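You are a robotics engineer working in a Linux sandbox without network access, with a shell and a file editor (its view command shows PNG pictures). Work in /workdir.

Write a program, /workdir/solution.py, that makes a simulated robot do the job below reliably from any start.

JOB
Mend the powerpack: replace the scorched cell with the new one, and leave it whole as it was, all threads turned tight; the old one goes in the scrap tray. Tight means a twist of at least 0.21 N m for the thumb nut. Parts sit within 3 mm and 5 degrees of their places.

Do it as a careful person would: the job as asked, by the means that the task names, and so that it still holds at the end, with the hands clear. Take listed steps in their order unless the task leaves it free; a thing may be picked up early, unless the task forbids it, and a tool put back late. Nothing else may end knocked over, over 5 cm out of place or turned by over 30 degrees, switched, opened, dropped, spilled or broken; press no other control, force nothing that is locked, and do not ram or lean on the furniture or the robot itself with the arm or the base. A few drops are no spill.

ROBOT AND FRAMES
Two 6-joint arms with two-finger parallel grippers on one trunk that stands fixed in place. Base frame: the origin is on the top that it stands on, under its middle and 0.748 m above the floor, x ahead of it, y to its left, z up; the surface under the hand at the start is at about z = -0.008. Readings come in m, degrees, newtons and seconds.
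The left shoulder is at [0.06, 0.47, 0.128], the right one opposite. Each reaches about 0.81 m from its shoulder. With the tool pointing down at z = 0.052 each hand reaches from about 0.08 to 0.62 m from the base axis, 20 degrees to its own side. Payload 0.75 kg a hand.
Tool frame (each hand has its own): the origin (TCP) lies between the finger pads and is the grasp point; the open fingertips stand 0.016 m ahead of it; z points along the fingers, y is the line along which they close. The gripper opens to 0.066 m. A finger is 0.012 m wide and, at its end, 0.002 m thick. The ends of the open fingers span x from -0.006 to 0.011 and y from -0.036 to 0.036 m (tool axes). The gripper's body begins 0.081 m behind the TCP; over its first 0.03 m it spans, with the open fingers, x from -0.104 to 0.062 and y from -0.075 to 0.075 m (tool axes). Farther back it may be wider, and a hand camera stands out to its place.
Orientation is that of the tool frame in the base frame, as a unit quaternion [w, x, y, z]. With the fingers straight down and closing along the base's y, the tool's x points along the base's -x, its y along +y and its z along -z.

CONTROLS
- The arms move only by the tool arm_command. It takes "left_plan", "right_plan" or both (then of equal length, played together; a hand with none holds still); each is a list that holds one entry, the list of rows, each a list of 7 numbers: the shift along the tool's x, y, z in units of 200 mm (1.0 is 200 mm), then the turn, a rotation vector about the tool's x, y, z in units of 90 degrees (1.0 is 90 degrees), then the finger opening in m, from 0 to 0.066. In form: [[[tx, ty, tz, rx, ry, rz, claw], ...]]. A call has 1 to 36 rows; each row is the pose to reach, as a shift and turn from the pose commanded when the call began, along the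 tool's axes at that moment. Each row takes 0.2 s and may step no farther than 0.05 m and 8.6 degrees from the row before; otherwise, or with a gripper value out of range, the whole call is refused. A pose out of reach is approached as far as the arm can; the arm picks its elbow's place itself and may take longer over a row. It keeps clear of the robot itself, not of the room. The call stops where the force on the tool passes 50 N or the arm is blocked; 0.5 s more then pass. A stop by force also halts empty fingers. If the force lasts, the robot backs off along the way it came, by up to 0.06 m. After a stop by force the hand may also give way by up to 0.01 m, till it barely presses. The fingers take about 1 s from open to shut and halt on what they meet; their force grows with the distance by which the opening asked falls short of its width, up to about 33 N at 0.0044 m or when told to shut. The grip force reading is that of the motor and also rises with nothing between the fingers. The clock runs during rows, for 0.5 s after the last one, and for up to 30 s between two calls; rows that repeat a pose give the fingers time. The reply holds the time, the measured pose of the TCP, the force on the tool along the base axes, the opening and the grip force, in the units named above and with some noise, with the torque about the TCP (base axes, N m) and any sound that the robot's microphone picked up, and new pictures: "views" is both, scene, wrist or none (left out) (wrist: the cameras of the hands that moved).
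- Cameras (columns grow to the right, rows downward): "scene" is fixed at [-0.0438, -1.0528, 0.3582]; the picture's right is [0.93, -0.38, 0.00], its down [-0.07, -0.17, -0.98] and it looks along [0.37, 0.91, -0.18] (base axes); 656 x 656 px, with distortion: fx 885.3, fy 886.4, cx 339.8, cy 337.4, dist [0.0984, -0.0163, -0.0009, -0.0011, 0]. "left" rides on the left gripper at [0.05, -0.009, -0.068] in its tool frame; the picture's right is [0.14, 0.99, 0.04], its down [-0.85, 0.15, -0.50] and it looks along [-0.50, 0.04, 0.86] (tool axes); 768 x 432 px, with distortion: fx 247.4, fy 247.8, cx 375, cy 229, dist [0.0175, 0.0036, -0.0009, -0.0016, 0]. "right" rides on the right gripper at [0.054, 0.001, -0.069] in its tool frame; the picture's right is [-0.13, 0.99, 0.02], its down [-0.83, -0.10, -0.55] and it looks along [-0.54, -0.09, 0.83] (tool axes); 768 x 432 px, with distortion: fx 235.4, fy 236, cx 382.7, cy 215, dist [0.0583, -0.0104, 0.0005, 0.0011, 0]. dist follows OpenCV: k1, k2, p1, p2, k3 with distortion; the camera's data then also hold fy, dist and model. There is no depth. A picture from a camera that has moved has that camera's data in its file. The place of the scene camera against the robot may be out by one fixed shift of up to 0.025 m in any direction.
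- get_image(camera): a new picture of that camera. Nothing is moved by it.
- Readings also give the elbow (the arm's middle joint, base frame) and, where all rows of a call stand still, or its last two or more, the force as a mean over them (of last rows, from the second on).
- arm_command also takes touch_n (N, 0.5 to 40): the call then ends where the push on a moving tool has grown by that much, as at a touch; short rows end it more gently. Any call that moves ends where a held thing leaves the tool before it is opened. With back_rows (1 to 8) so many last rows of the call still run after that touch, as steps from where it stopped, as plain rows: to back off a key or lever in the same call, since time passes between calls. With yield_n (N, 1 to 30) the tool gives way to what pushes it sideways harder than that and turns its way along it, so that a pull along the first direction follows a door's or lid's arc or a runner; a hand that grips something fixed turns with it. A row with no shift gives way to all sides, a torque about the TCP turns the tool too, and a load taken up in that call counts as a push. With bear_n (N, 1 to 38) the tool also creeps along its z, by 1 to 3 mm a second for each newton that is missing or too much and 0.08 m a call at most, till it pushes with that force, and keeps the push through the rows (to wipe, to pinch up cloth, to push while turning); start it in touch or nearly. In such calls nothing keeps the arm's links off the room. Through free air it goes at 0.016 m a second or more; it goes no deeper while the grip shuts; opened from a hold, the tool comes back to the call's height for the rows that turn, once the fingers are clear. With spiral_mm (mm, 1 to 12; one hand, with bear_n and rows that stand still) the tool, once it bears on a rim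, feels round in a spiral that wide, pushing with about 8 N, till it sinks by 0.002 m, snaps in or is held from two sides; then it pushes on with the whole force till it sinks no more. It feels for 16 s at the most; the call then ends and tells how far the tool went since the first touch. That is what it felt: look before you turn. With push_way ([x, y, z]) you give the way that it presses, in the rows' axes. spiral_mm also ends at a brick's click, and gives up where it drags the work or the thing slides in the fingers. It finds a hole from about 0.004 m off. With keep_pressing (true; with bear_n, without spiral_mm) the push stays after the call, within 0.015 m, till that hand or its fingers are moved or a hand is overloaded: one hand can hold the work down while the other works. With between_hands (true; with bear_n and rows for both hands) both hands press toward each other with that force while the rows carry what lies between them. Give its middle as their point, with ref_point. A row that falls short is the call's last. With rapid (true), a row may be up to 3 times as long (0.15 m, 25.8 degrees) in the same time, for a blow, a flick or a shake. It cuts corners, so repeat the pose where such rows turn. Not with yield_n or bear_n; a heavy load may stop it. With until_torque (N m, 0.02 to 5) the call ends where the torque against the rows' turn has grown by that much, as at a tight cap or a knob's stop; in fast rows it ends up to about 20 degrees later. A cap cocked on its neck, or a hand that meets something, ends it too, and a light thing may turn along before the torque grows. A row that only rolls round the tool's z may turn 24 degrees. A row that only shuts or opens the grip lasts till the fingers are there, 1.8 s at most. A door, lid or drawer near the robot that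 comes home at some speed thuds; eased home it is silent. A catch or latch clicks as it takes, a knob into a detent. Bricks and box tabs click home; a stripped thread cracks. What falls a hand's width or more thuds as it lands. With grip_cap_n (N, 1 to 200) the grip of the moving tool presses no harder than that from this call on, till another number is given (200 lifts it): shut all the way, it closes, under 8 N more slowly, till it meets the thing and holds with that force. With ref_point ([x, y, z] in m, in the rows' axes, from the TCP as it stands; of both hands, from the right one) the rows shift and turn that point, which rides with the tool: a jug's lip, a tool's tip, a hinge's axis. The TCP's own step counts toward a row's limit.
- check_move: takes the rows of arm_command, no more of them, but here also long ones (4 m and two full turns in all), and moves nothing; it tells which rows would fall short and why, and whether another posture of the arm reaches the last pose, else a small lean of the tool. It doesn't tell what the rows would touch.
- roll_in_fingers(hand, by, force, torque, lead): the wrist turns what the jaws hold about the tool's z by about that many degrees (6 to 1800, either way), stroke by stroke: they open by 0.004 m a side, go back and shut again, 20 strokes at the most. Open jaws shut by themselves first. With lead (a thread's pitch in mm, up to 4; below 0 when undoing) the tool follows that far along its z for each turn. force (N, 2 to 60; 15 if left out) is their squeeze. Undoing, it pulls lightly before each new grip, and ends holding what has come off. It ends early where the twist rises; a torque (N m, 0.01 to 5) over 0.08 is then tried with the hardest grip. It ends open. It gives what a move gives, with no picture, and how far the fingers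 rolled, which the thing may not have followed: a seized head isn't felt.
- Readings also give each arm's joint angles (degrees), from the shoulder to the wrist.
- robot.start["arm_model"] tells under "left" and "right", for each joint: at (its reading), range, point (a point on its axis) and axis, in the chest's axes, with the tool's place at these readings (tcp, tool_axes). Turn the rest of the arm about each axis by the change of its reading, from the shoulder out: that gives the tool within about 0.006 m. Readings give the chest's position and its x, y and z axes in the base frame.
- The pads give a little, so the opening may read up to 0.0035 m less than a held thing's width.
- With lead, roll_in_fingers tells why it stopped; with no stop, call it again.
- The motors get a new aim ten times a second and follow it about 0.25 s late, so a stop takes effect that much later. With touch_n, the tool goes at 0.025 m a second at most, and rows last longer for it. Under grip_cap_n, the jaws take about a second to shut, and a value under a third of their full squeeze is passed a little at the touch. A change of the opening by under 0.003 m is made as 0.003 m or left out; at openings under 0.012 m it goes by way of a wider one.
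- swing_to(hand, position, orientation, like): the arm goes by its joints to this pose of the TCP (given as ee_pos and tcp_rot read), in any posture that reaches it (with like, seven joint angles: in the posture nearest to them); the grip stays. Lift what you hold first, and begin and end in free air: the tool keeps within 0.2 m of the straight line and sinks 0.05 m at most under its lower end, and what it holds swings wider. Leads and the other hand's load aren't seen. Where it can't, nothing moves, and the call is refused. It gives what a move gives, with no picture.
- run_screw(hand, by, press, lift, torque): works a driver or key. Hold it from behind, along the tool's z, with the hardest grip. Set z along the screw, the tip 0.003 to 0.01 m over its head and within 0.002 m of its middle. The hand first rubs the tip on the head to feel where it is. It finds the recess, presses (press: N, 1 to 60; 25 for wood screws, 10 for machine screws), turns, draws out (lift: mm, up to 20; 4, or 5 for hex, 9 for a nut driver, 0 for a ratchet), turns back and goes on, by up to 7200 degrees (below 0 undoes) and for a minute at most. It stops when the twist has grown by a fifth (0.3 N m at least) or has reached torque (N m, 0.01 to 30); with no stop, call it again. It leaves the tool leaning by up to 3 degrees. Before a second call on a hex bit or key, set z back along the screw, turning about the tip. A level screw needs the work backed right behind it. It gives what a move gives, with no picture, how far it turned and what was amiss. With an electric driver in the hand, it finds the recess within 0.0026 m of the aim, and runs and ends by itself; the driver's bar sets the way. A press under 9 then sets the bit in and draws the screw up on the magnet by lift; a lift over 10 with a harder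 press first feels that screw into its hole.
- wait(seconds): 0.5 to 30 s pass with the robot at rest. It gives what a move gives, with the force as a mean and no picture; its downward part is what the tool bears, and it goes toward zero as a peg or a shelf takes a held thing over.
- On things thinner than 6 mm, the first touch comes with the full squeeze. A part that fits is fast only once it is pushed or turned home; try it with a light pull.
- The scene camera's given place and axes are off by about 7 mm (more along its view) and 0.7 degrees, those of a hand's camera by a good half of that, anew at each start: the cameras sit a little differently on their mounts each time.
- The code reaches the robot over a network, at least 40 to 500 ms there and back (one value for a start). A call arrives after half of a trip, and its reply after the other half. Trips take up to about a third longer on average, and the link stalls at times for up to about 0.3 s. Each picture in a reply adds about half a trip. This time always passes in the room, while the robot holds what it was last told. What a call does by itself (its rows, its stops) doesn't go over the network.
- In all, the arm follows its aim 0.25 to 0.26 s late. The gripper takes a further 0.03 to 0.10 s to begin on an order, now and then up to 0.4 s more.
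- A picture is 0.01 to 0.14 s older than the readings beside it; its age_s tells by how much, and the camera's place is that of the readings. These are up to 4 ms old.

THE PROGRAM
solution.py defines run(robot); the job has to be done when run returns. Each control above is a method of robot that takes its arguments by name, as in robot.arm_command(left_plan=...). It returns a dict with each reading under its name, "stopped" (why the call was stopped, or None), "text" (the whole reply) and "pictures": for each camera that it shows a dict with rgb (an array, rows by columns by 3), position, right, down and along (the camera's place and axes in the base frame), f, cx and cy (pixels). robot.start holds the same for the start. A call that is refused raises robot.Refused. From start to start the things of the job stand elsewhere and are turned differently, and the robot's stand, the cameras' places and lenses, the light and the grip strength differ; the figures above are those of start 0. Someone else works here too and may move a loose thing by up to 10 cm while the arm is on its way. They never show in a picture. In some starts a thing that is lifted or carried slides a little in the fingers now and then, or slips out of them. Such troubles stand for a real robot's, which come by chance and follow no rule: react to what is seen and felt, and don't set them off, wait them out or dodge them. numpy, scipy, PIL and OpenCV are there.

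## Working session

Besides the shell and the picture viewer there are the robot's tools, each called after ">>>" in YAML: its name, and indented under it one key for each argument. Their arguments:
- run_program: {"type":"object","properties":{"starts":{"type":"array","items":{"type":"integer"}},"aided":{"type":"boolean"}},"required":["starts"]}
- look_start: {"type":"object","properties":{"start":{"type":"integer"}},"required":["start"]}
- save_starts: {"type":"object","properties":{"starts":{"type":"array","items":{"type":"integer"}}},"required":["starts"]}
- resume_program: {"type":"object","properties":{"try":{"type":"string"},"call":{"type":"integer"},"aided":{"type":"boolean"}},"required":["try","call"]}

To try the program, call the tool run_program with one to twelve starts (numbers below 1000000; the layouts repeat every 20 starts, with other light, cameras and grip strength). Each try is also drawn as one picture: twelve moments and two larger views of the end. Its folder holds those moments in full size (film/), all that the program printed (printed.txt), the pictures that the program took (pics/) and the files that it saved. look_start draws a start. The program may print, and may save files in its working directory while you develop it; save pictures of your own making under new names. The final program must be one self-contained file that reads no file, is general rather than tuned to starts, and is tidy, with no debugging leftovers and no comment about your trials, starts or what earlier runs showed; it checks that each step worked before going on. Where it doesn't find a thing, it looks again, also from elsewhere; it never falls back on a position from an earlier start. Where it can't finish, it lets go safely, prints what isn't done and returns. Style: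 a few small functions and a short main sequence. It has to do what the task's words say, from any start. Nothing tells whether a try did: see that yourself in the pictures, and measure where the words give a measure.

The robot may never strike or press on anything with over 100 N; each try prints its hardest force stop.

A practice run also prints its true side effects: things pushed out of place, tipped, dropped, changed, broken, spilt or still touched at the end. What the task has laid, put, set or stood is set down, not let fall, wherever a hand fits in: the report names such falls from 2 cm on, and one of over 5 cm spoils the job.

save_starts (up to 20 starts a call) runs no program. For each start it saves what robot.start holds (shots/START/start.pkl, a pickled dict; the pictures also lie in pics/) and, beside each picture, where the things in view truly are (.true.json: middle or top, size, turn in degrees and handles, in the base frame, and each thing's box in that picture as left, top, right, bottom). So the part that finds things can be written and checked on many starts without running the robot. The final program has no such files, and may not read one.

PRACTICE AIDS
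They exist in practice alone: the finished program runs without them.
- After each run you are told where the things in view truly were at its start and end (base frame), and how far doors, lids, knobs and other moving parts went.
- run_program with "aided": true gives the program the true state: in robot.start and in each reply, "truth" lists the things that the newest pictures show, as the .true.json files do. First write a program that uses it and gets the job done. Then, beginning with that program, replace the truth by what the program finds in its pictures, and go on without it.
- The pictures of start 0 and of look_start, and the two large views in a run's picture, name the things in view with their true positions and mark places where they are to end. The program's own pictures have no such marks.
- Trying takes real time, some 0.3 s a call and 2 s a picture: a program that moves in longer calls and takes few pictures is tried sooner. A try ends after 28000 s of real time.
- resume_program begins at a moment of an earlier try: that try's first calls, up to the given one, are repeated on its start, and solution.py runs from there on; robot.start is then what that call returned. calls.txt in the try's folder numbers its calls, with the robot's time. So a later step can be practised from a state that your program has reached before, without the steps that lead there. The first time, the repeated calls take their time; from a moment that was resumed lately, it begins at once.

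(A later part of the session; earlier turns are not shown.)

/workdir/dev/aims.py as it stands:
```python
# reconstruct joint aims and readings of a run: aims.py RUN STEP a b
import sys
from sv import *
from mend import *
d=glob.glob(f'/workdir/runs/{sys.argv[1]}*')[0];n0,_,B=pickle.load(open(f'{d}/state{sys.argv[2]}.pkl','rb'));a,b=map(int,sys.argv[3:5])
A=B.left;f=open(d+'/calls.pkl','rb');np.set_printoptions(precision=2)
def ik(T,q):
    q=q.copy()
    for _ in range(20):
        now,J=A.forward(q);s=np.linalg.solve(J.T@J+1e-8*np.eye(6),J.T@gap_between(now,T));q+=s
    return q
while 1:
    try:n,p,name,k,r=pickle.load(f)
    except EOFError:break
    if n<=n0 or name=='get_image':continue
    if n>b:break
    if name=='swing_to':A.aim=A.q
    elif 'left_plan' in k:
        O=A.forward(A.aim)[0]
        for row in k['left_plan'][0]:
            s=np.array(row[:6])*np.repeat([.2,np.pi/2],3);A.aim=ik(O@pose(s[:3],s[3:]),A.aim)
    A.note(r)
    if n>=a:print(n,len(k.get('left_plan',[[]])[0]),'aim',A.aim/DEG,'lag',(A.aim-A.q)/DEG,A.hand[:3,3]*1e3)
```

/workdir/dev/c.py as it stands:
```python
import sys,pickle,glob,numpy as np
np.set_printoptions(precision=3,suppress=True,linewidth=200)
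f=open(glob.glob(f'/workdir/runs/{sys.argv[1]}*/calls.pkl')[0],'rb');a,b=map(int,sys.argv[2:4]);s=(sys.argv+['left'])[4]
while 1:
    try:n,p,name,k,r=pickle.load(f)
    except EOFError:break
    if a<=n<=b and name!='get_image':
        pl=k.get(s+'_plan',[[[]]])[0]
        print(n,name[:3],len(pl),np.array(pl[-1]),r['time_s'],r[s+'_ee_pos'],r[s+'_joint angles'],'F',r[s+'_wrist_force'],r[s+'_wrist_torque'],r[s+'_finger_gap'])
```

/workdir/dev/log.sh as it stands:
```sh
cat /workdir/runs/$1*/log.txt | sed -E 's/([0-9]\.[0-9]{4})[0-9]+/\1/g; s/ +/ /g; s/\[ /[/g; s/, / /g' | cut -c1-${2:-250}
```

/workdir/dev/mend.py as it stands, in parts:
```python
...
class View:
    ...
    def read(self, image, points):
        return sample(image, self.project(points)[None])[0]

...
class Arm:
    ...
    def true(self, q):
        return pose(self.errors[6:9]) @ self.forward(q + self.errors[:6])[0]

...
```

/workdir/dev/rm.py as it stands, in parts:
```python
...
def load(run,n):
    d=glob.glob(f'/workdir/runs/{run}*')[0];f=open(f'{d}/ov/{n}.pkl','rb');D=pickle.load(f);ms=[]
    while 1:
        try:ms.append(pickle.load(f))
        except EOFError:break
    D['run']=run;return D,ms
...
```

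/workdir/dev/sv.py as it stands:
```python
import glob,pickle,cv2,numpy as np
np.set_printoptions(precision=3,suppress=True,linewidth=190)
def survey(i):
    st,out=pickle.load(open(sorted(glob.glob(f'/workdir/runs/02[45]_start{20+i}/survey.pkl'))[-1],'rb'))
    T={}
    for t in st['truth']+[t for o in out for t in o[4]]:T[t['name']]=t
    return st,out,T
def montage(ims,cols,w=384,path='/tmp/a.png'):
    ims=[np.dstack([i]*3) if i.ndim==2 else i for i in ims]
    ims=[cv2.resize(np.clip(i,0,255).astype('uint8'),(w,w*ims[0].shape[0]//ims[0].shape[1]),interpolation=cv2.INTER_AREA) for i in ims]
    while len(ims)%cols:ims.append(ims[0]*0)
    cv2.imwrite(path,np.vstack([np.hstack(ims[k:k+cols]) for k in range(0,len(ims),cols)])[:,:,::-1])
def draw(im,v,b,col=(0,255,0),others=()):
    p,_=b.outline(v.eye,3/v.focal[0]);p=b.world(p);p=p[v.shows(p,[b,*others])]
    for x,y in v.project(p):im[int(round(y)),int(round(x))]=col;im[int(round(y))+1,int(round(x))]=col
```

```bash
cd /workdir/dev; python c.py 039 87 105 | cut -c1-200; python c.py 039 156 165 | cut -c1-200; sh log.sh 037 200 | grep "stroke\|STEP" | sed -n 40,140p
```

```text
87 arm 3 [ 0.     0.001 -0.062  0.013  0.01   0.001  0.   ] 226.7 [0.1745, -0.0297, 0.1374] [75.5, 32.5, 0.0, 60.0, 4.1, 87.1, 126.9] F [1.4, -10.1, 5.2] [0.45, -0.01, -0.01] 0.0266
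88 arm 3 [ 0.     0.    -0.     0.     0.     0.167  0.   ] 228.0 [0.1745, -0.0298, 0.1373] [75.5, 32.4, 0.0, 60.0, 4.1, 87.1, 111.8] F [-1.7, 1.3, -0.9] [-0.09, 0.02, 0.05] 0.0266
89 arm 3 [ 0.     0.    -0.003  0.001  0.     0.167  0.   ] 229.2 [0.1745, -0.0299, 0.1373] [75.5, 32.5, 0.0, 60.0, 4.1, 87.0, 97.1] F [1.6, -9.6, -1.1] [0.03, 0.09, 0.05] 0.0266
90 arm 3 [ 0.     0.    -0.001  0.    -0.     0.167  0.   ] 230.5 [0.1743, -0.03, 0.1373] [75.5, 32.4, 0.0, 60.0, 4.2, 87.0, 82.3] F [-1.3, 3.1, -8.8] [-0.43, -0.08, 0.06] 0.0266
91 arm 3 [-0.     0.     0.    -0.     0.     0.167  0.   ] 231.8 [0.1741, -0.0301, 0.1373] [75.5, 32.4, 0.0, 60.0, 4.2, 87.0, 67.1] F [0.1, -1.8, -1.1] [-0.34, 0.03, 0.03] 0.0266
92 arm 3 [ 0.    -0.    -0.001  0.    -0.     0.167  0.   ] 233.1 [0.1739, -0.0301, 0.137] [75.5, 32.4, 0.0, 60.0, 4.3, 87.0, 52.0] F [-0.4, -3.1, -0.2] [-0.26, 0.05, 0.03] 0.0266
93 arm 3 [ 0.001 -0.    -0.009  0.002 -0.002  0.167  0.   ] 234.3 [0.1738, -0.0299, 0.137] [75.5, 32.4, 0.0, 60.0, 4.3, 87.1, 37.2] F [-2.0, 5.0, -4.9] [-0.51, 0.19, 0.07] 0.0266
94 arm 3 [-0.     0.     0.    -0.     0.     0.167  0.   ] 235.6 [0.1739, -0.0299, 0.137] [75.5, 32.4, 0.0, 60.0, 4.3, 87.1, 22.4] F [1.3, -3.9, -1.3] [-0.3, 0.29, 0.08] 0.0266
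95 arm 3 [-0.     0.     0.    -0.     0.     0.167  0.   ] 236.9 [0.1738, -0.0296, 0.1368] [75.5, 32.4, 0.0, 60.0, 4.3, 87.1, 7.3] F [-0.3, 1.8, -1.0] [-0.25, 0.2, 0.08] 0.0266
96 arm 3 [ 0.    -0.    -0.007 -0.    -0.002  0.167  0.   ] 238.2 [0.1738, -0.0296, 0.1368] [75.5, 32.4, 0.0, 60.1, 4.2, 87.1, -7.7] F [-2.5, 9.4, -5.4] [-0.47, 0.19, 0.07] 0.0266
97 arm 3 [-0.    -0.    -0.001 -0.    -0.     0.167  0.   ] 239.4 [0.1738, -0.0296, 0.1367] [75.5, 32.4, 0.0, 60.1, 4.2, 87.1, -22.8] F [-1.1, 3.5, -0.2] [-0.11, 0.04, 0.06] 0.0266
98 arm 3 [-0.    -0.    -0.003 -0.    -0.001  0.167  0.   ] 240.7 [0.1738, -0.0296, 0.1367] [75.5, 32.4, 0.0, 60.1, 4.2, 87.1, -37.7] F [2.1, -10.1, 0.1] [0.11, 0.11, 0.01] 0.0266
99 arm 3 [-0.    -0.    -0.    -0.    -0.     0.167  0.   ] 242.0 [0.1738, -0.0296, 0.1367] [75.5, 32.4, 0.0, 60.1, 4.2, 87.1, -52.7] F [0.6, -2.8, -0.8] [-0.24, 0.12, 0.04] 0.0266
100 arm 3 [0.    0.    0.    0.    0.    0.167 0.   ] 243.3 [0.1738, -0.0294, 0.1368] [75.5, 32.4, 0.0, 60.1, 4.2, 87.1, -67.8] F [1.0, -7.4, 0.8] [-0.04, 0.03, 0.12] 0.0266
101 arm 3 [0.    0.    0.002 0.    0.    0.167 0.   ] 244.5 [0.1738, -0.0294, 0.1368] [75.5, 32.4, 0.0, 60.1, 4.2, 87.1, -81.9] F [-0.3, -0.6, -0.1] [-0.31, 0.05, 0.25] 0.0266
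102 arm 15 [ 0.002  0.     0.022  0.003 -0.006  1.5    0.   ] 249.0 [0.1746, -0.0307, 0.137] [75.5, 32.4, 0.0, 60.0, 4.1, 86.8, 141.7] F [1.5, -4.9, 0.0] [0.12, 0.07, -0.04] 0.0266
103 arm 3 [ 0.003 -0.002  0.003  0.     0.002  0.002  0.   ] 250.3 [0.1746, -0.0307, 0.137] [75.5, 32.5, 0.0, 60.0, 4.1, 86.8, 141.7] F [4.0, -11.3, 7.5] [0.42, 0.1, -0.03] 0.0266
105 arm 6 [-0.051  0.008  0.19  -0.03  -0.05  -0.003  0.   ] 252.4 [0.1746, -0.0308, 0.1367] [75.5, 32.5, 0.0, 60.0, 4.1, 86.8, 141.7] F [3.0, -13.8, 24.1] [0.22, 0.15, -0.03] 0.0266
156 arm 3 [ 0.003  0.002 -0.024  0.004  0.007 -0.001  0.   ] 312.7 [0.1724, 0.157, 0.1349] [67.9, -2.1, 0.0, 110.7, 4.2, 71.6, 141.3] F [-0.6, 5.3, 0.0] [-0.32, -0.04, 0.02] 0.0266
157 arm 3 [-0.    -0.     0.    -0.    -0.     0.167  0.   ] 314.0 [0.1726, 0.1569, 0.1349] [67.9, -2.1, 0.0, 110.7, 4.1, 71.6, 126.7] F [-0.5, 2.9, -0.7] [0.19, -0.08, 0.1] 0.0266
158 arm 3 [-0.    -0.     0.    -0.    -0.     0.167  0.   ] 315.2 [0.1726, 0.1569, 0.1349] [67.9, -2.1, 0.0, 110.7, 4.1, 71.6, 111.6] F [0.0, 0.2, 0.4] [-0.07, -0.27, 0.05] 0.0266
159 arm 3 [-0.    -0.     0.    -0.    -0.     0.167  0.   ] 316.6 [0.1727, 0.1567, 0.1349] [67.9, -2.1, 0.0, 110.7, 4.1, 71.5, 96.7] F [0.5, -1.8, 0.3] [-0.22, -0.2, 0.07] 0.0266
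160 arm 3 [ 0.     0.    -0.     0.     0.     0.167  0.   ] 317.8 [0.1729, 0.1568, 0.1349] [67.8, -2.1, 0.0, 110.7, 4.2, 71.5, 81.3] F [-1.4, 1.8, -1.5] [-0.21, -0.38, 0.03] 0.0266
161 arm 3 [ 0.     0.    -0.001  0.    -0.     0.167  0.   ] 319.1 [0.1729, 0.1567, 0.1349] [67.8, -2.1, 0.0, 110.7, 4.2, 71.5, 66.9] F [0.6, 1.0, -0.4] [-0.03, -0.19, 0.09] 0.0266
162 arm 3 [-0.     0.     0.    -0.     0.     0.167  0.   ] 320.4 [0.1729, 0.1567, 0.1349] [67.8, -2.1, 0.0, 110.7, 4.2, 71.5, 51.7] F [0.7, -0.9, 1.0] [0.05, -0.16, 0.08] 0.0266
163 arm 3 [-0.     0.     0.    -0.     0.     0.167  0.   ] 321.6 [0.1729, 0.1568, 0.1348] [67.8, -2.1, 0.0, 110.7, 4.2, 71.5, 37.0] F [-1.0, 1.7, -1.9] [0.05, -0.16, 0.15] 0.0266
164 arm 3 [-0.002  0.001  0.    -0.    -0.001 -0.008  0.   ] 322.9 [0.1728, 0.1568, 0.1348] [67.9, -2.1, 0.0, 110.7, 4.0, 71.5, 37.1] F [-0.8, 2.3, -0.7] [-0.13, -0.19, 0.01] 0.0266
[211 p48] stroke -654 tq 0.08 free 339 [179.4 152.9 132.1 131.1] gap 0.0281 lag[-1.4 -0.7]
[213 p48] stroke -339 tq 0.04 free 24 [179.3 152.6 132.2 130.7] gap 0.0281 lag[-1.3 -0.2]
[215 p48] stroke -24 tq 0.06 free 0 [179.7 152.9 131.6 62.3] gap 0.0281 lag[-1.4 -0.4]
[216 p48] stroke -22 tq 0.02 free -22 [179.7 152.9 131.5 40.3] gap 0.0281 lag[-1.5 -0.4]
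[217 p48] stroke -22 tq 0.1 free -44 [179.7 152.9 131.5 18.5] gap 0.0281 lag[-1.5 -0.7]
[218 p48] stroke -22 tq 0.04 free -66 [179.7 152.8 131.5 -3.8] gap 0.0281 lag[-1.4 -0.4]
[219 p48] stroke -22 tq 0.06 free -88 [179.7 152.8 131.5 -25.5] gap 0.0281 lag[-1.5 -0.6]
[220 p48] stroke -22 tq 0.08 free -110 [179.6 152.7 131.6 -47.6] gap 0.0281 lag[-1.4 -0.6]
[221 p48] stroke -22 tq 0.11 free -132 [179.6 152.8 131.5 -69.6] gap 0.0281 lag[-1.5 -0.5]
[222 p48] stroke -22 tq 0.03 free -154 [179.7 152.7 131.6 -92. ] gap 0.0281 lag[-1.4 -0.2]
[223 p48] stroke -22 tq 0.07 free -176 [180. 152.9 131.6 -113.5] gap 0.0281 lag[-1.5 -0.5]
[224 p48] stroke -22 tq 0.06 free -198 [180.2 153. 131.5 -135.5] gap 0.0281 lag[-1.5 -0.6]
[225 p48] stroke -22 tq 0.07 free -220 [179.9 152.9 131.5 -157.7] gap 0.0281 lag[-1.4 -0.4]
[226 p48] stroke -22 tq 0.05 free -242 [179.9 152.9 131.5 -179.4] gap 0.0281 lag[-1.5 -0.6]
[227 p48] stroke -22 tq 0.08 free -264 [179.7 152.8 131.6 158.3] gap 0.0281 lag[-1.5 -0.4]
[228 p48] stroke -22 tq 0.07 free -286 [179.5 152.7 131.6 136.4] gap 0.0281 lag[-1.4 -0.4]
[229 p48] stroke -22 tq 0.06 free -291 [178.9 153. 131.5 130.9] gap 0.0281 lag[-1.5 -0.5]
[231 p48] stroke -22 tq 0.06 free -313 [179.5 153.2 131.6 64.2] gap 0.0277 lag[-1.5 -0.7]
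[232 p48] stroke -22 tq 0.08 free -335 [179.6 153.2 131.8 42.1] gap 0.0277 lag[-1.4 -0.7]
[233 p48] stroke -22 tq 0.02 free -357 [179.8 153.2 131.8 19.8] gap 0.0277 lag[-1.4 -0.4]
[234 p48] stroke -22 tq 0.03 free -379 [179.8 153.3 131.8 -2.3] gap 0.0277 lag[-1.5 -0.3]
[235 p48] stroke -22 tq 0.04 free -401 [179.8 153.1 131.8 -24.3] gap 0.0277 lag[-1.4 -0.2]
[236 p48] stroke -22 tq 0.08 free -423 [179.6 153.2 131.8 -46.3] gap 0.0277 lag[-1.5 -0.2]
[237 p48] stroke -22 tq 0.06 free -445 [179.6 153.2 131.8 -68. ] gap 0.0277 lag[-1.5 -0.5]
[238 p48] stroke -22 tq 0.05 free -467 [179.6 153.1 131.8 -90. ] gap 0.0277 lag[-1.4 -0.5]
[239 p48] stroke -22 tq 0.07 free -489 [179.6 153.1 131.8 -112.2] gap 0.0277 lag[-1.5 -0.3]
[240 p48] stroke -22 tq 0.13 free -511 [179.6 153.2 131.8 -133.8] gap 0.0277 lag[-1.5 -0.7]
[241 p48] stroke -22 tq 0.08 free -533 [179.4 153.3 131.8 -155.8] gap 0.0277 lag[-1.5 -0.7]
[242 p48] stroke -22 tq 0.12 free -555 [179.6 153.2 131.8 -178.1] gap 0.0277 lag[-1.4 -0.4]
[243 p48] stroke -22 tq 0.06 free -577 [179.8 153.2 131.8 159.8] gap 0.0277 lag[-1.5 -0.4]
[244 p48] stroke -22 tq 0.04 free -599 [179.6 153.1 131.8 137.9] gap 0.0277 lag[-1.5 -0.4]
[245 p48] stroke -22 tq 0.14 free -606 [180. 153.3 131.8 130.7] gap 0.0274 lag[-1.5 -0.2]
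[247 p48] stroke -22 tq 0.31 free -628 [180.1 153. 131.8 64.6] gap 0.0277 lag[-1.5 -1.2]
[248 p48] stroke -5 tq 0.29 free -633 [180.6 153.1 131.7 59.8] gap 0.0277 lag[-1.5 -1.3]
[249 p48] stroke -5 tq 0.28 free -638 [180.6 153. 131.8 54.8] gap 0.0277 lag[-1.4 -1.3]
[250 p48] stroke -5 tq 0.24 free -643 [180.9 153.1 131.8 49.6] gap 0.0277 lag[-1.5 -1. ]
[251 p48] stroke -5 tq 0.26 free -648 [180.8 153. 131.8 44.9] gap 0.0277 lag[-1.4 -1.2]
[252 p48] stroke -5 tq 0.2 free -653 [180.8 152.8 131.8 39.7] gap 0.0277 lag[-1.4 -1. ]
[253 p48] stroke -5 tq 0.35 free -658 [180.8 152.8 131.8 34.9] gap 0.0277 lag[-1.5 -1.2]
[254 p48] stroke -5 tq 0.44 free -663 [180.8 152.8 131.8 30.8] gap 0.0277 lag[-1.5 -2.1]
[255 p48] stroke -5 tq 0.57 free -668 [180.9 152.8 131.8 25.8] gap 0.0277 lag[-1.5 -2. ]
[256 p48] === STEP 17 put_on nut t702 cpu10
[282 p55] stroke -315 tq 0.05 free 1587 [97.6 -7.7 139.7 114.8] gap 0.0266 lag[0.2 -0.2]
[296 p57] stroke -1587 tq 0.1 free 1272 [97.6 -5.6 136. 115. ] gap 0.0266 lag[-1.4 -0.5]
[298 p57] stroke -1272 tq 0.03 free 957 [98.3 -5.8 135.2 114.8] gap 0.0266 lag[-1.9 -0.2]
[300 p57] stroke -957 tq 0.05 free 642 [98.4 -5.3 135.3 114.8] gap 0.0266 lag[-2. -0.2]
[302 p57] stroke -642 tq 0.02 free 327 [98.7 -5.2 134.6 115.1] gap 0.0266 lag[-2.1 -0.5]
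[304 p57] stroke -327 tq 0.09 free 12 [98.6 -4.8 135.2 115. ] gap 0.0266 lag[-2.1 -0.4]
[306 p57] stroke -22 tq 0.07 free -10 [98.3 -5.2 135. 47.8] gap 0.0266 lag[-2.1 -0.2]
[307 p57] stroke -22 tq 0.09 free -32 [98.2 -5.3 135. 26. ] gap 0.0266 lag[-2.1 -0.5]
[308 p57] stroke -22 tq 0.08 free -54 [98.3 -5.2 135. 3.6] gap 0.0266 lag[-2.1 -0.1]
[309 p57] stroke -22 tq 0.08 free -76 [98.4 -5.1 135. -18. ] gap 0.0266 lag[-2.1 -0.5]
[310 p57] stroke -22 tq 0.1 free -98 [98.5 -5.3 135.1 -40.2] gap 0.0266 lag[-2.1 -0.3]
[311 p57] stroke -22 tq 0.08 free -120 [98.6 -5.1 135. -62.1] gap 0.0266 lag[-2.1 -0.3]
[312 p57] stroke -22 tq 0.08 free -142 [98.5 -4.6 135.2 -84. ] gap 0.0266 lag[-2.1 -0.4]
[313 p57] stroke -22 tq 0.06 free -164 [98.8 -4.6 135.3 -106.1] gap 0.0266 lag[-2.1 -0.3]
[314 p57] stroke -22 tq 0.01 free -186 [99. -4.7 135.4 -128. ] gap 0.0266 lag[-2.1 -0.4]
[315 p57] stroke -22 tq 0.07 free -208 [99.1 -4.7 135.3 -149.9] gap 0.0266 lag[-2.1 -0.5]
[316 p57] stroke -22 tq 0.06 free -230 [99.1 -4.6 135.1 -172.2] gap 0.0266 lag[-2.1 -0.1]
[317 p57] stroke -22 tq 0.05 free -252 [99.2 -4.9 135.1 165.9] gap 0.0266 lag[-2.1 -0.3]
[318 p57] stroke -22 tq 0.01 free -274 [99.1 -5. 135.1 143.7] gap 0.0266 lag[-2.1 -0.1]
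[319 p57] stroke -22 tq 0.07 free -296 [98.8 -5.1 135.1 122. ] gap 0.0266 lag[-2.1 -0.4]
[320 p57] stroke -22 tq 0.04 free -303 [98.8 -5.1 135.1 115.1] gap 0.0266 lag[-2.1 -0.5]
[322 p57] stroke -22 tq 0.04 free -325 [98.2 -5.2 135.4 47.8] gap 0.0266 lag[-2.1 -0.3]
[323 p57] stroke -22 tq 0.05 free -347 [98.1 -5.1 135.4 26. ] gap 0.0266 lag[-2.1 -0.5]
[324 p57] stroke -22 tq 0.05 free -369 [98.2 -5.4 135.2 3.9] gap 0.0266 lag[-2.1 -0.4]
[325 p57] stroke -22 tq 0.05 free -391 [98.4 -5.4 135.3 -18. ] gap 0.0266 lag[-2.1 -0.5]
[326 p57] stroke -22 tq 0.06 free -413 [98.4 -5.4 135.2 -40. ] gap 0.0266 lag[-2.1 -0.5]
[327 p57] stroke -22 tq 0.06 free -435 [98.3 -5.2 135.3 -62.3] gap 0.0266 lag[-2.1 -0.2]
[328 p57] stroke -22 tq 0.06 free -457 [98.4 -5.2 135.2 -84.1] gap 0.0266 lag[-2.1 -0.4]
[329 p57] stroke -22 tq 0.07 free -479 [98.6 -5.1 135. -106.1] gap 0.0266 lag[-2.1 -0.4]
[330 p57] stroke -22 tq 0.03 free -501 [98.7 -5.2 135.1 -128.1] gap 0.0266 lag[-2.1 -0.4]
[331 p57] stroke -22 tq 0.07 free -523 [98.9 -5.4 135. -150. ] gap 0.0266 lag[-2.1 -0.4]
[332 p57] stroke -22 tq 0.04 free -545 [98.8 -5.3 135.1 -172. ] gap 0.0266 lag[-2.1 -0.4]
[333 p57] stroke -22 tq 0.08 free -567 [98.7 -5.4 135. 165.9] gap 0.0266 lag[-2.1 -0.4]
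[334 p57] stroke -22 tq 0.04 free -589 [98.6 -5.4 135. 143.9] gap 0.0266 lag[-2.1 -0.4]
[335 p57] stroke -22 tq 0.11 free -611 [98.6 -5.4 135.1 122.1] gap 0.0266 lag[-2.1 -0.5]
[336 p57] stroke -22 tq 0.15 free -618 [98.5 -5.4 135.1 115.2] gap 0.0266 lag[-2.1 -0.6]
[338 p57] stroke -22 tq 0.21 free -640 [98.5 -5.5 135.5 48.6] gap 0.0266 lag[-2.1 -1. ]
[339 p57] stroke -5 tq 0.38 free -645 [98.8 -5.5 135.6 44.2] gap 0.0266 lag[-2.1 -1.5]
[340 p57] stroke -5 tq 0.31 free -650 [98.9 -5.4 135.6 38.8] gap 0.0266 lag[-2.1 -1.2]
[341 p57] stroke -5 tq 0.29 free -655 [98.7 -5.3 135.6 33.9] gap 0.0266 lag[-2.1 -1.3]
[342 p57] stroke -5 tq 0.27 free -660 [98.4 -5.1 135.6 28.9] gap 0.0266 lag[-2.1 -1.3]
[343 p57] stroke -5 tq 0.28 free -665 [98.3 -5.1 135.6 23.8] gap 0.0266 lag[-2.1 -1.3]
[344 p57] stroke -5 tq 0.37 free -670 [97.9 -4.7 135.3 19.3] gap 0.0266 lag[-2.1 -1.8]
[345 p57] === STEP 18 put_pack_back t915 cpu17
[362 p61] === STEP 19 clear_hands t960 cpu22
```

```bash
cd /workdir; ls shots; ls shots/3 shots/3/pics; python - <<'E'
import json,glob
for s in sorted(map(int,[p.split('/')[1] for p in glob.glob('shots/*')])):
    seen={}
    for f in glob.glob(f'shots/{s}/pics/*.true.json'):
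        d=json.load(open(f))
        L=d if isinstance(d,list) else d.get('things',d)
        for t in L:
            seen[(t['name'],tuple(t.get('centre',t.get('middle',[0]))))]=t
    b=[t for k,t in seen.items() if 'base' in k[0]]
    n=[t for k,t in seen.items() if 'nut' in k[0]]
    if s==0:print(b,n)
    if b:print(s,[(round((t['yaw']-b[0]['yaw'])%360),round((t['foot_top_z'][0]-b[0]['foot_top_z'][0])/b[0]['size'][0]*220,1)) for t in n])
E
```

```text
0
1
10
11
12
13
14
15
16
17
18
19
2
3
4
5
6
7
8
9
shots/3:
pics
start.pkl

shots/3/pics:
000_left.json
000_left.png
000_left.true.json
000_right.json
000_right.png
000_right.true.json
000_scene.json
000_scene.png
000_scene.true.json
[{'name': 'powerpack base', 'centre': [0.36, 0.121, 0.056], 'size': [0.22, 0.072, 0.13], 'yaw': -78.0, 'tilt': 0, 'foot_top_z': [-0.008, 0.121], 'box': [162, 72, 353, 144]}] [{'name': 'thumb nut', 'centre': [0.341, 0.207, 0.117], 'size': [0.029, 0.029, 0.017], 'yaw': -78.0, 'tilt': 0, 'foot_top_z': [0.109, 0.126], 'box': [275, 105, 317, 148]}, {'name': 'thumb nut', 'centre': [0.379, 0.035, 0.117], 'size': [0.029, 0.029, 0.017], 'yaw': -78.0, 'tilt': 0, 'foot_top_z': [0.109, 0.126], 'box': [57, 111, 114, 153]}]
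0 [(0, 117.0), (0, 117.0)]
1 [(2, 118.2), (205, 117.3)]
2 [(154, 118.8), (0, 116.9)]
3 [(0, 117.2), (337, 118.2)]
4 [(194, 117.1), (0, 117.1)]
5 [(0, 116.8), (300, 118.7)]
6 [(100, 118.5), (0, 117.5)]
7 [(6, 119.1), (182, 117.1)]
8 [(286, 117.0), (340, 117.0)]
9 [(315, 117.9), (0, 115.9)]
10 [(0, 117.0), (0, 117.0)]
11 [(130, 117.9), (0, 116.8)]
12 [(0, 117.1), (0, 117.1)]
13 [(0, 116.3), (0, 116.3)]
14 [(151, 117.1), (0, 117.1)]
15 [(31, 119.3), (249, 118.3)]
16 [(301, 117.4), (324, 117.4)]
17 [(230, 118.8), (0, 117.0)]
18 [(232, 117.6), (0, 116.6)]
19 [(352, 118.1), (287, 117.1)]
```

```bash
cd /workdir/dev; for r in 028 029 030 032; do echo $r; sh log.sh $r 160 | grep "STEP [2345] \|match pack" | head -9; done; grep -h "STEP" ../runs/031*/log.txt | cut -c1-60 | tail -12
```

```text
028
[62 p28] match pack 0.78 c0.77 d [0.3 -0.2 0.4 -0.1 -0.1 -0. ] err[-4.4 -0.6 3.5] tilt0
[64 p29] match pack 0.64 c0.50 d [0.7 0.7 -0.6 0.2 -0.4 -0.1] err[-3.6 -1.1 2.9] tilt0
[74 p30] match pack 0.00 c0.09 d [-0. 0. 0. 0. 0. 0.] err[19.1 -117.1 2.9] tilt0
[76 p31] match pack 0.00 c0.06 d [-0. 0. 0. 0. 0. 0.] err[19.1 -117.1 2.9] tilt0
[78 p32] match pack 0.60 c0.60 d [-110.8 -37.8 -1. 0.1 -0.1 13.8] err[-2.9 -2. 2. ] tilt0
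[80 p33] match pack 0.72 c0.77 d [-0.6 1.1 1.2 0.5 0. -0.2] err[-2.2 -1.1 3.2] tilt0
[80 p33] === STEP 2 take_off nut t220 cpu51
[82 p34] match pack 0.72 c0.77 d [-0.1 1.3 0.1 0.5 0. 0. ] err[-2.2 -1.1 3.3] tilt0
[109 p36] match pack 0.78 c0.83 d [1.3 -6.9 -0.2 -0.1 0. -7.9] err[-3.2 -0.2 3.1] tilt0
029
030
[80 p33] === STEP 2 take_off nut t0 cpu1
[82 p34] match pack 0.73 c0.78 d [-0.2 1.2 0.1 0.5 0. 0. ] err[-2.2 -1. 3.2] tilt0
[121 p37] === STEP 3 take_off nut t362 cpu4
[124 p38] match pack 0.73 c0.86 d [0.7 -1.1 -1.2 0.4 0.2 -1.2] err[-2.5 -2.1 2. ] tilt0
[160 p41] === STEP 4 take_off handle t503 cpu7
[162 p42] match pack 0.78 c0.79 d [-1.9 0.6 1.1 0.3 -0.1 -0. ] err[-3. -0.8 3.1] tilt0
[182 p45] === STEP 5 take_off hood t556 cpu9
[184 p46] match pack 0.88 c1.00 d [-0.1 0.1 -0.3 -0.1 -0.1 -0.2] err[-3.8 -0.5 2.8] tilt0
[205 p50] match pack 0.71 c0.62 d [-0.3 0.1 1. -0.2 0.4 0.1] err[-3.5 -1. 3.8] tilt0
032
[66 p30] match pack 0.75 c0.66 d [0.5 -0.3 0. -0.2 -0.2 0. ] err[-12.2 -5.1 -0.2] tilt0
[66 p30] === STEP 2 take_off nut t175 cpu41
[68 p31] match pack 0.75 c0.66 d [0. -0.6 -0.1 -0.2 -0.1 0. ] err[-12.2 -4.6 -0.3] tilt0
[106 p34] === STEP 3 take_off nut t315 cpu43
[109 p35] match pack 0.73 c0.59 d [0.1 -1.7 -0.1 -0.2 -0. -0.5] err[-12.3 -4.2 -0.4] tilt0
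[143 p38] === STEP 4 take_off handle t453 cpu46
[145 p39] match pack 0.84 c0.88 d [0.5 -0.7 -0.1 -0.2 -0.1 0.1] err[-12.5 -5.6 -0.4] tilt0
[160 p42] === STEP 5 take_off hood t498 cpu48
[162 p43] match pack 0.91 c1.00 d [0.7 0.1 -0.2 0. -0.1 -0. ] err[-12. -6.3 -0.4] tilt0cat: '/workdir/runs/029*/log.txt': No such file or directory
grep: ../runs/031*/log.txt: No such file or directory
```

```bash
cd /workdir; cat > solution.py <<'E'
import numpy as np
def run(robot):
    def show(tag,r):
        t=robot.get_image(camera='left')['truth']
        print(tag,r['left_wrist_force'],r['left_wrist_torque'][2],r['left_ee_pos'],r['left_joint angles'][6],r['left_finger_gap'],[(x['name'][-4:],x['yaw']) for x in t if 'base' in x['name'] or 'nut' in x['name']],r['stopped'])
    def roll(degs,**k):
        r=robot.arm_command(left_plan=[[[0,0,0,0,0,-d/90,0] for d in degs]],**k);show(degs,r)
    show('start',robot.start)
    roll([23,23]);roll([23,23])
    roll([-23,-46,-46]);roll([-23,-23]);roll([-23,-23])
    roll([23,23]);roll([23,23]);roll([23,23])
    roll([-23,-46,-46]);roll([-23,-23]);roll([-23,-23])
    try:
        roll([25,25],rapid=True);roll([45,45],rapid=True)
    except robot.Refused as e:print(e)
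E
```

```text
(no output)
```

>>> resume_program:
  try: "039_start41"
  call: 126
  aided: true

```text
start 41: the program ran to its end; ended at 285 s after 26 calls; force stops 0; side effects: pack handle is still touched; pack nut1 is still touched; picture: runs/040_start41/film.png
truly, at the start (base frame, m): powerpack base middle [0.177, 0.019, 0.059], turned -90.0 degrees; cell middle [0.354, -0.132, 0.026], turned -136.0 degrees; pack hood middle [0.177, 0.019, 0.053], turned -90.0 degrees; carrying handle middle [0.177, 0.019, 0.122], turned -90.0 degrees; thumb nut middle [0.176, 0.11, 0.123], turned -88.0 degrees; thumb nut middle [0.177, -0.072, 0.122], turned 115.0 degrees; pack scrap top [0.336, 0.028, -0.004], turned -36.0 degrees; scrap tray middle [0.336, 0.028, 0.006], turned -36.0 degrees; leaflet middle [0.562, 0.119, 0.135], turned -80.0 degrees; mug middle [0.096, -0.243, 0.04], turned 159.0 degrees
truly, at the end (base frame, m): powerpack base middle [0.274, -0.027, 0.059], turned -178.0 degrees; cell middle [0.354, -0.132, 0.026], turned -136.0 degrees; pack hood middle [0.275, -0.027, 0.053], turned -178.0 degrees; carrying handle middle [0.275, -0.027, 0.122], turned -178.0 degrees; thumb nut middle [0.365, -0.024, 0.123], turned -176.0 degrees; thumb nut middle [0.183, -0.03, 0.122], turned 173.0 degrees; pack scrap top [0.413, -0.125, -0.004], turned -71.0 degrees; mug middle [0.096, -0.243, 0.04], turned 159.0 degrees; scrap tray middle [0.413, -0.125, 0.006], turned -71.0 degrees; leaflet middle [0.562, 0.119, 0.135], turned -80.0 degrees
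start [-0.4, 0.0, 20.4] 0.34 [0.1752, -0.0274, 0.1358] 93.0 0.027 [('base', -114.0), (' nut', -112.0), (' nut', -140.0)] None
[23, 23] [-0.3, 2.3, 20.8] -0.35 [0.1759, -0.0269, 0.135] 113.2 0.0266 [('base', -104.0), (' nut', -102.0), (' nut', -125.0)] None
[23, 23] [1.1, -1.7, 19.8] -0.17 [0.1763, -0.0273, 0.1349] 136.9 0.0266 [('base', -104.0), (' nut', -102.0), (' nut', -101.0)] None
[-23, -46, -46] [-2.2, -1.5, 21.1] 0.27 [0.1757, -0.0271, 0.1343] 93.0 0.0266 [('base', -117.0), (' nut', -115.0), (' nut', -141.0)] None
[-23, -23] [-0.9, 4.5, 20.8] 0.42 [0.1769, -0.0266, 0.1341] 70.5 0.027 [('base', -137.0), (' nut', -135.0), (' nut', -162.0)] None
[-23, -23] [-0.5, 4.2, 21.1] 0.4 [0.1771, -0.0262, 0.1339] 47.5 0.027 [('base', -159.0), (' nut', -157.0), (' nut', 175.0)] None
[23, 23] [-0.5, 7.3, 16.0] -0.36 [0.1768, -0.0262, 0.1332] 67.4 0.0266 [('base', -145.0), (' nut', -143.0), (' nut', -171.0)] None
[23, 23] [-1.3, 11.6, 13.0] -0.27 [0.1763, -0.0263, 0.1329] 90.3 0.0266 [('base', -126.0), (' nut', -124.0), (' nut', -149.0)] None
[23, 23] [1.8, -5.1, 22.0] -0.39 [0.1762, -0.0259, 0.1327] 113.3 0.0266 [('base', -112.0), (' nut', -110.0), (' nut', -127.0)] None
[-23, -46, -46] [-2.8, 10.9, 16.1] 0.35 [0.1764, -0.026, 0.1318] 70.0 0.027 [('base', -139.0), (' nut', -137.0), (' nut', -163.0)] None
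[-23, -23] [-1.6, 8.3, 16.7] 0.45 [0.1771, -0.0259, 0.1315] 47.6 0.027 [('base', -160.0), (' nut', -158.0), (' nut', 175.0)] None
[-23, -23] [0.1, 1.1, 20.2] 0.36 [0.1776, -0.0258, 0.1313] 24.4 0.027 [('base', -178.0), (' nut', -176.0), (' nut', 153.0)] None
[25, 25] [2.5, -6.1, 22.2] -0.1 [0.1771, -0.0264, 0.1309] 47.0 0.0266 [('base', -178.0), (' nut', -176.0), (' nut', 173.0)] None
row 1 steps farther than a row can; nothing moved
```

```bash
cd /workdir; cat runs/040*/printed.txt
```

```text
start [-0.4, 0.0, 20.4] 0.34 [0.1752, -0.0274, 0.1358] 93.0 0.027 [('base', -114.0), (' nut', -112.0), (' nut', -140.0)] None
[23, 23] [-0.3, 2.3, 20.8] -0.35 [0.1759, -0.0269, 0.135] 113.2 0.0266 [('base', -104.0), (' nut', -102.0), (' nut', -125.0)] None
[23, 23] [1.1, -1.7, 19.8] -0.17 [0.1763, -0.0273, 0.1349] 136.9 0.0266 [('base', -104.0), (' nut', -102.0), (' nut', -101.0)] None
[-23, -46, -46] [-2.2, -1.5, 21.1] 0.27 [0.1757, -0.0271, 0.1343] 93.0 0.0266 [('base', -117.0), (' nut', -115.0), (' nut', -141.0)] None
[-23, -23] [-0.9, 4.5, 20.8] 0.42 [0.1769, -0.0266, 0.1341] 70.5 0.027 [('base', -137.0), (' nut', -135.0), (' nut', -162.0)] None
[-23, -23] [-0.5, 4.2, 21.1] 0.4 [0.1771, -0.0262, 0.1339] 47.5 0.027 [('base', -159.0), (' nut', -157.0), (' nut', 175.0)] None
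[23, 23] [-0.5, 7.3, 16.0] -0.36 [0.1768, -0.0262, 0.1332] 67.4 0.0266 [('base', -145.0), (' nut', -143.0), (' nut', -171.0)] None
[23, 23] [-1.3, 11.6, 13.0] -0.27 [0.1763, -0.0263, 0.1329] 90.3 0.0266 [('base', -126.0), (' nut', -124.0), (' nut', -149.0)] None
[23, 23] [1.8, -5.1, 22.0] -0.39 [0.1762, -0.0259, 0.1327] 113.3 0.0266 [('base', -112.0), (' nut', -110.0), (' nut', -127.0)] None
[-23, -46, -46] [-2.8, 10.9, 16.1] 0.35 [0.1764, -0.026, 0.1318] 70.0 0.027 [('base', -139.0), (' nut', -137.0), (' nut', -163.0)] None
[-23, -23] [-1.6, 8.3, 16.7] 0.45 [0.1771, -0.0259, 0.1315] 47.6 0.027 [('base', -160.0), (' nut', -158.0), (' nut', 175.0)] None
[-23, -23] [0.1, 1.1, 20.2] 0.36 [0.1776, -0.0258, 0.1313] 24.4 0.027 [('base', -178.0), (' nut', -176.0), (' nut', 153.0)] None
[25, 25] [2.5, -6.1, 22.2] -0.1 [0.1771, -0.0264, 0.1309] 47.0 0.0266 [('base', -178.0), (' nut', -176.0), (' nut', 173.0)] None
row 1 steps farther than a row can; nothing moved
```

```bash
cd /workdir/dev; sh log.sh 037 200 | grep -v stroke | awk '{n=substr($1,2)+0} n>=186&&n<=206'; python aims.py 037 16 194 207; for r in 030 032 035 037; do sh log.sh $r 200 | grep -B1 "set_claw gap" | grep dip | cut -c1-80; done
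```

```text
[186 p45] dip [-0.7 0.1 -4.7 0.8 0.3 0.1] lag0.41
[187 p46] match nut 0.54 c1.00 d [0. 0.1 0. 0.2 -0.2 -0. ] err[7. 5.3 1.3] tilt0
[187 p46] check_load x-0.0 z8.9 pitch0.5
[189 p46] > locate left pack t551
[191 p47] match pack 0.67 c0.71 d [2.5 -1.3 -0.3 -0.5 0.8 -0.2] err[7.6 3.9 1. ] tilt0
[191 p47] > grasp left nut [1. 0. 18.8 -0. ] t558
[194 p48] match nut 0.00 c1.00 d [0. 0. 0. 0. 0. 0.] err[7.1 1.8 -5.3] tilt0
[201 p48] settle [0.6 0.6 0. -0. -0.2 -0.2]
[203 p48] dip [-0.7 0.1 0.3 -0.2 -0.4 -0.1] lag0.17
[204 p48] set_claw gap 0.0277
195 3 aim [ 69.19  -6.6  109.37   4.31  71.   145.53] lag [-0.03  0.11 -0.34  0.02  0.07 -0.03] [180.09 153.73 166.1 ]
196 10 aim [ 69.22  -7.56 109.21   4.2   71.03 145.56] lag [-0.02 -0.84 -0.49 -0.05  0.09 -0.02] [180.11 153.74 166.2 ]
197 10 aim [ 69.22  -7.56 109.21   4.14  71.03 145.56] lag [-0.13 -0.83 -0.52  0.03  0.13 -0.19] [179.92 153.67 166.17]
198 10 aim [ 69.22  -7.56 109.21   3.93  71.03 145.56] lag [ 0.07 -0.84 -0.47 -0.07 -0.23  0.16] [180.99 155.16 166.23]
199 10 aim [ 69.22  -7.56 109.21   4.26  71.   145.56] lag [-0.12 -0.82 -0.45 -0.16 -0.05 -0.23] [178.93 153.53 166.53]
200 10 aim [ 69.22  -7.56 109.21   3.87  71.   145.56] lag [-0.02 -0.84 -0.48 -0.26 -0.14  0.  ] [180.27 154.46 166.22]
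201 10 aim [ 69.22  -7.56 109.21   3.87  70.93 145.56] lag [ 0.11 -0.86 -0.46 -0.23 -0.09  0.25] [181.21 154.29 166.23]
202 18 aim [ 69.22  -1.51 109.21   3.87  70.93 145.56] lag [-0.15  0.1  -0.56 -0.14  0.04 -0.14] [180.75 152.01 135.61]
203 4 aim [ 69.22  -0.99 109.21   3.87  70.93 145.56] lag [-0.2   0.17 -0.57 -0.09  0.09 -0.17] [180.68 151.83 132.86]
204 3 aim [ 69.42  -2.02 109.28   4.02  70.94 145.73] lag [-0.03 -0.86 -0.48  0.07  0.05 -0.06] [180.49 151.83 132.98]
205 16 aim [  69.42   -2.02  109.28    4.02   70.94 -157.5 ] lag [-0.02 -0.85 -0.63 -0.33  0.32 -0.17] [179.42 151.28 132.25]
206 19 aim [ 69.42  -2.03 109.28   4.02  70.94 157.5 ] lag [-0.08 -0.89 -0.61 -0.19  0.14  0.39] [179.28 151.8  132.19]
207 16 aim [  69.42   -2.45  109.28    4.02   70.94 -157.5 ] lag [-0.14 -1.32 -0.6  -0.15  0.16 -0.48] [179.15 151.58 132.21]
[93 p35] dip [-0.9 2. -1.7 -0.2 -0.4 -0.2] lag-0.23
[133 p39] dip [-0.9 0.1 -1.6 -0.1 -0.2 -0.2] lag0.01
[174 p43] dip [-1.6 2.9 -1.1 -1.3 -0.5 -0. ] lag-0.02
[195 p47] dip [-0.3 1. -0.8 -1. -0.5 0.1] lag-0.10
[218 p51] dip [-1.6 2.2 -1.6 0. -0.3 -0.1] lag-0.08
[239 p55] dip [-2.3 2.3 0.3 -0.6 -0.4 -0.1] lag-0.04
[257 p60] dip [0.3 0.3 -0.2 -0.2 0.1 0.1] lag-0.17
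[280 p67] dip [0.4 0.5 -1.1 -0. -0.2 -0.3] lag-0.31
[78 p32] dip [0.2 -0.2 -1.5 -0.1 -0.2 -0.4] lag-0.24
[116 p36] dip [0.2 0.3 -0.8 0. -0.1 -0.1] lag0.03
[152 p40] dip [-0. 0.3 -0.9 -0.1 0.1 0.1] lag-0.28
[170 p44] dip [-0.1 0.5 -1. -0.1 0.1 0.1] lag-0.11
[187 p48] dip [0.5 0.5 -0.7 -0. -0.3 0.1] lag-0.29
[203 p52] dip [-0.1 0.6 -1. -0. 0.1 0.2] lag-0.28
[219 p56] dip [0. 0.1 -0.1 -0.5 -0.2 0. ] lag0.02
[239 p62] dip [-0.4 0.4 0.2 -0.1 -0.3 0.1] lag0.14
[256 p66] dip [-0.8 0.1 -0.2 -0. 0.3 0.2] lag-0.37
[276 p72] dip [0. -0.4 -1.5 -0.4 -0. 0.3] lag-0.25
[297 p77] dip [-0.5 0.6 -1.3 -0.4 -0.3 0.1] lag-0.17
[330 p85] dip [-0.9 -0.4 -0.2 -0.1 0. 0.1] lag-0.20
[368 p93] dip [0.4 1. -0.6 -0.2 -0.1 -0.4] lag-0.21
[409 p101] dip [0.2 0.9 -0.2 0.1 -0.4 -0. ] lag-0.19
[437 p107] dip [-0.9 1. -1.5 -0. 0.1 -0.1] lag0.04
[438 p107] dip [-0.2 1.2 -0.1 -0.1 -0.1 0.2] lag-0.07
[453 p111] dip [0.1 -1. -1.2 -0.5 -0.1 0.1] lag-0.14
[469 p115] dip [-0.5 0.6 -1.9 -0.2 -0.1 -0.1] lag-0.23
[495 p121] dip [-0.5 -0.4 -0.2 -0.4 -0.1 0. ] lag0.06
[527 p127] dip [0.8 -2.6 3.2 -1.3 -0.6 -0.3] lag1.04
[557 p133] dip [-1.1 -0.2 0.1 -0.3 0.5 -0. ] lag0.06
[588 p139] dip [-0.7 0.7 -1.3 -0.3 0.3 0. ] lag-0.18
[631 p148] dip [-0.8 0.5 0.1 -0.2 -0.2 -0.1] lag0.05
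[692 p153] dip [-0.5 0.5 -1.6 -0.1 0.2 0.2] lag-0.12
[749 p156] dip [0.1 0.1 -1.4 -0.5 0.3 0. ] lag-0.35
[777 p159] dip [-0.6 -0.1 0.5 0.2 0.3 0.3] lag-0.16
[812 p162] dip [-0.2 0.6 -0.5 0.2 -0.1 0.1] lag0.18
[86 p34] dip [0.1 0.1 -0.5 0.1 -0.1 -0. ] lag-0.24
[129 p38] dip [-0.3 -0.6 -1. -0.4 -0. 0.2] lag0.06
[176 p43] dip [-0.2 0.4 -0.2 -0.1 -0.7 0.1] lag0.19
[203 p48] dip [-0.7 0.1 0.3 -0.2 -0.4 -0.1] lag0.17
[272 p52] dip [0.1 -0.1 0.1 -0.5 -0.3 0.1] lag0.02
[294 p57] dip [-0.4 1.1 0.8 0. 0.1 -0.1] lag0.16
[354 p60] dip [-0.2 0.9 6.6 -1. -0.4 0.1] lag0.37
```

```bash
cd /workdir; python - <<'E'
s=open('solution.py').read()
s=s[:s.index("    roll([23,23]);roll([23,23])")].replace("print(tag,","print(tag,r['time_s'],")+'''    roll([23,23],rapid=True);roll([23,23],rapid=True)
    roll([-23,-23],rapid=True);roll([-23,-23],rapid=True)
    roll([0,0,0]);roll([0,0,0]);roll([0,0,0]);roll([0]);roll([0]);roll([0])
    roll([23,23],rapid=True);roll([23,23],rapid=True)
'''
open('solution.py','w').write(s)
E
```

```text
(no output)
```

>>> resume_program:
  try: "039_start41"
  call: 126
  aided: true

```text
start 41: the program ran to its end; ended at 284 s after 25 calls; force stops 0; side effects: pack nut1 is still touched; picture: runs/041_start41/film.png
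truly, at the start (base frame, m): powerpack base middle [0.177, 0.019, 0.059], turned -90.0 degrees; cell middle [0.354, -0.132, 0.026], turned -136.0 degrees; pack hood middle [0.177, 0.019, 0.053], turned -90.0 degrees; carrying handle middle [0.177, 0.019, 0.122], turned -90.0 degrees; thumb nut middle [0.176, 0.11, 0.123], turned -88.0 degrees; thumb nut middle [0.177, -0.072, 0.122], turned 115.0 degrees; pack scrap top [0.336, 0.028, -0.004], turned -36.0 degrees; scrap tray middle [0.336, 0.028, 0.006], turned -36.0 degrees; leaflet middle [0.562, 0.119, 0.135], turned -80.0 degrees; mug middle [0.096, -0.243, 0.04], turned 159.0 degrees
truly, at the end (base frame, m): powerpack base middle [0.223, 0.054, 0.059], turned -117.0 degrees; cell middle [0.354, -0.132, 0.026], turned -136.0 degrees; pack hood middle [0.223, 0.055, 0.053], turned -117.0 degrees; carrying handle middle [0.223, 0.055, 0.122], turned -117.0 degrees; thumb nut middle [0.265, 0.135, 0.123], turned -115.0 degrees; thumb nut middle [0.181, -0.027, 0.122], turned -100.0 degrees; scrap tray middle [0.337, 0.027, 0.006], turned -35.0 degrees; mug middle [0.096, -0.243, 0.04], turned 159.0 degrees; leaflet middle [0.562, 0.119, 0.135], turned -80.0 degrees
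start 268.0 [-1.2, 0.0, 19.8] 0.31 [0.1752, -0.0273, 0.1357] 93.0 0.027 [('base', -114.0), (' nut', -112.0), (' nut', -140.0)] None
[23, 23] 269.4 [0.7, 3.4, 20.5] -0.33 [0.1756, -0.0272, 0.1352] 113.2 0.0266 [('base', -104.0), (' nut', -102.0), (' nut', -125.0)] None
[23, 23] 270.7 [-0.4, -1.0, 17.8] -0.2 [0.176, -0.0275, 0.1352] 136.8 0.0266 [('base', -104.0), (' nut', -102.0), (' nut', -101.0)] None
[-23, -23] 272.1 [1.2, -9.3, 26.7] 0.42 [0.1756, -0.0273, 0.1348] 116.4 0.0266 [('base', -104.0), (' nut', -102.0), (' nut', -120.0)] None
[-23, -23] 273.4 [0.5, -0.7, 19.4] 0.36 [0.1761, -0.0262, 0.1344] 93.2 0.0266 [('base', -118.0), (' nut', -116.0), (' nut', -141.0)] None
[0, 0, 0] 274.9 [-0.7, -0.6, 19.8] 0.29 [0.1761, -0.0262, 0.1344] 92.9 0.0266 [('base', -118.0), (' nut', -116.0), (' nut', -141.0)] None
[0, 0, 0] 276.4 [0.1, -2.0, 20.5] 0.22 [0.1761, -0.0262, 0.1343] 92.7 0.0266 [('base', -118.0), (' nut', -116.0), (' nut', -141.0)] None
[0, 0, 0] 278.0 [0.1, -0.6, 20.2] 0.14 [0.1761, -0.0262, 0.1343] 92.6 0.0266 [('base', -118.0), (' nut', -116.0), (' nut', -141.0)] None
[0] 279.1 [0.9, -1.2, 20.3] 0.15 [0.1761, -0.0262, 0.1343] 92.5 0.0266 [('base', -118.0), (' nut', -116.0), (' nut', -141.0)] None
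[0] 280.2 [0.8, -2.2, 20.5] 0.19 [0.1761, -0.0262, 0.1343] 92.5 0.0266 [('base', -118.0), (' nut', -116.0), (' nut', -142.0)] None
[0] 281.4 [0.2, -1.5, 20.7] 0.16 [0.1761, -0.0262, 0.1342] 92.5 0.0266 [('base', -118.0), (' nut', -116.0), (' nut', -142.0)] None
[23, 23] 282.8 [1.8, -2.9, 19.5] -0.26 [0.1761, -0.0266, 0.1336] 113.5 0.0266 [('base', -117.0), (' nut', -115.0), (' nut', -124.0)] None
[23, 23] 284.1 [0.1, 3.4, 17.8] -0.15 [0.1765, -0.0269, 0.1335] 137.1 0.0266 [('base', -117.0), (' nut', -115.0), (' nut', -100.0)] None
```

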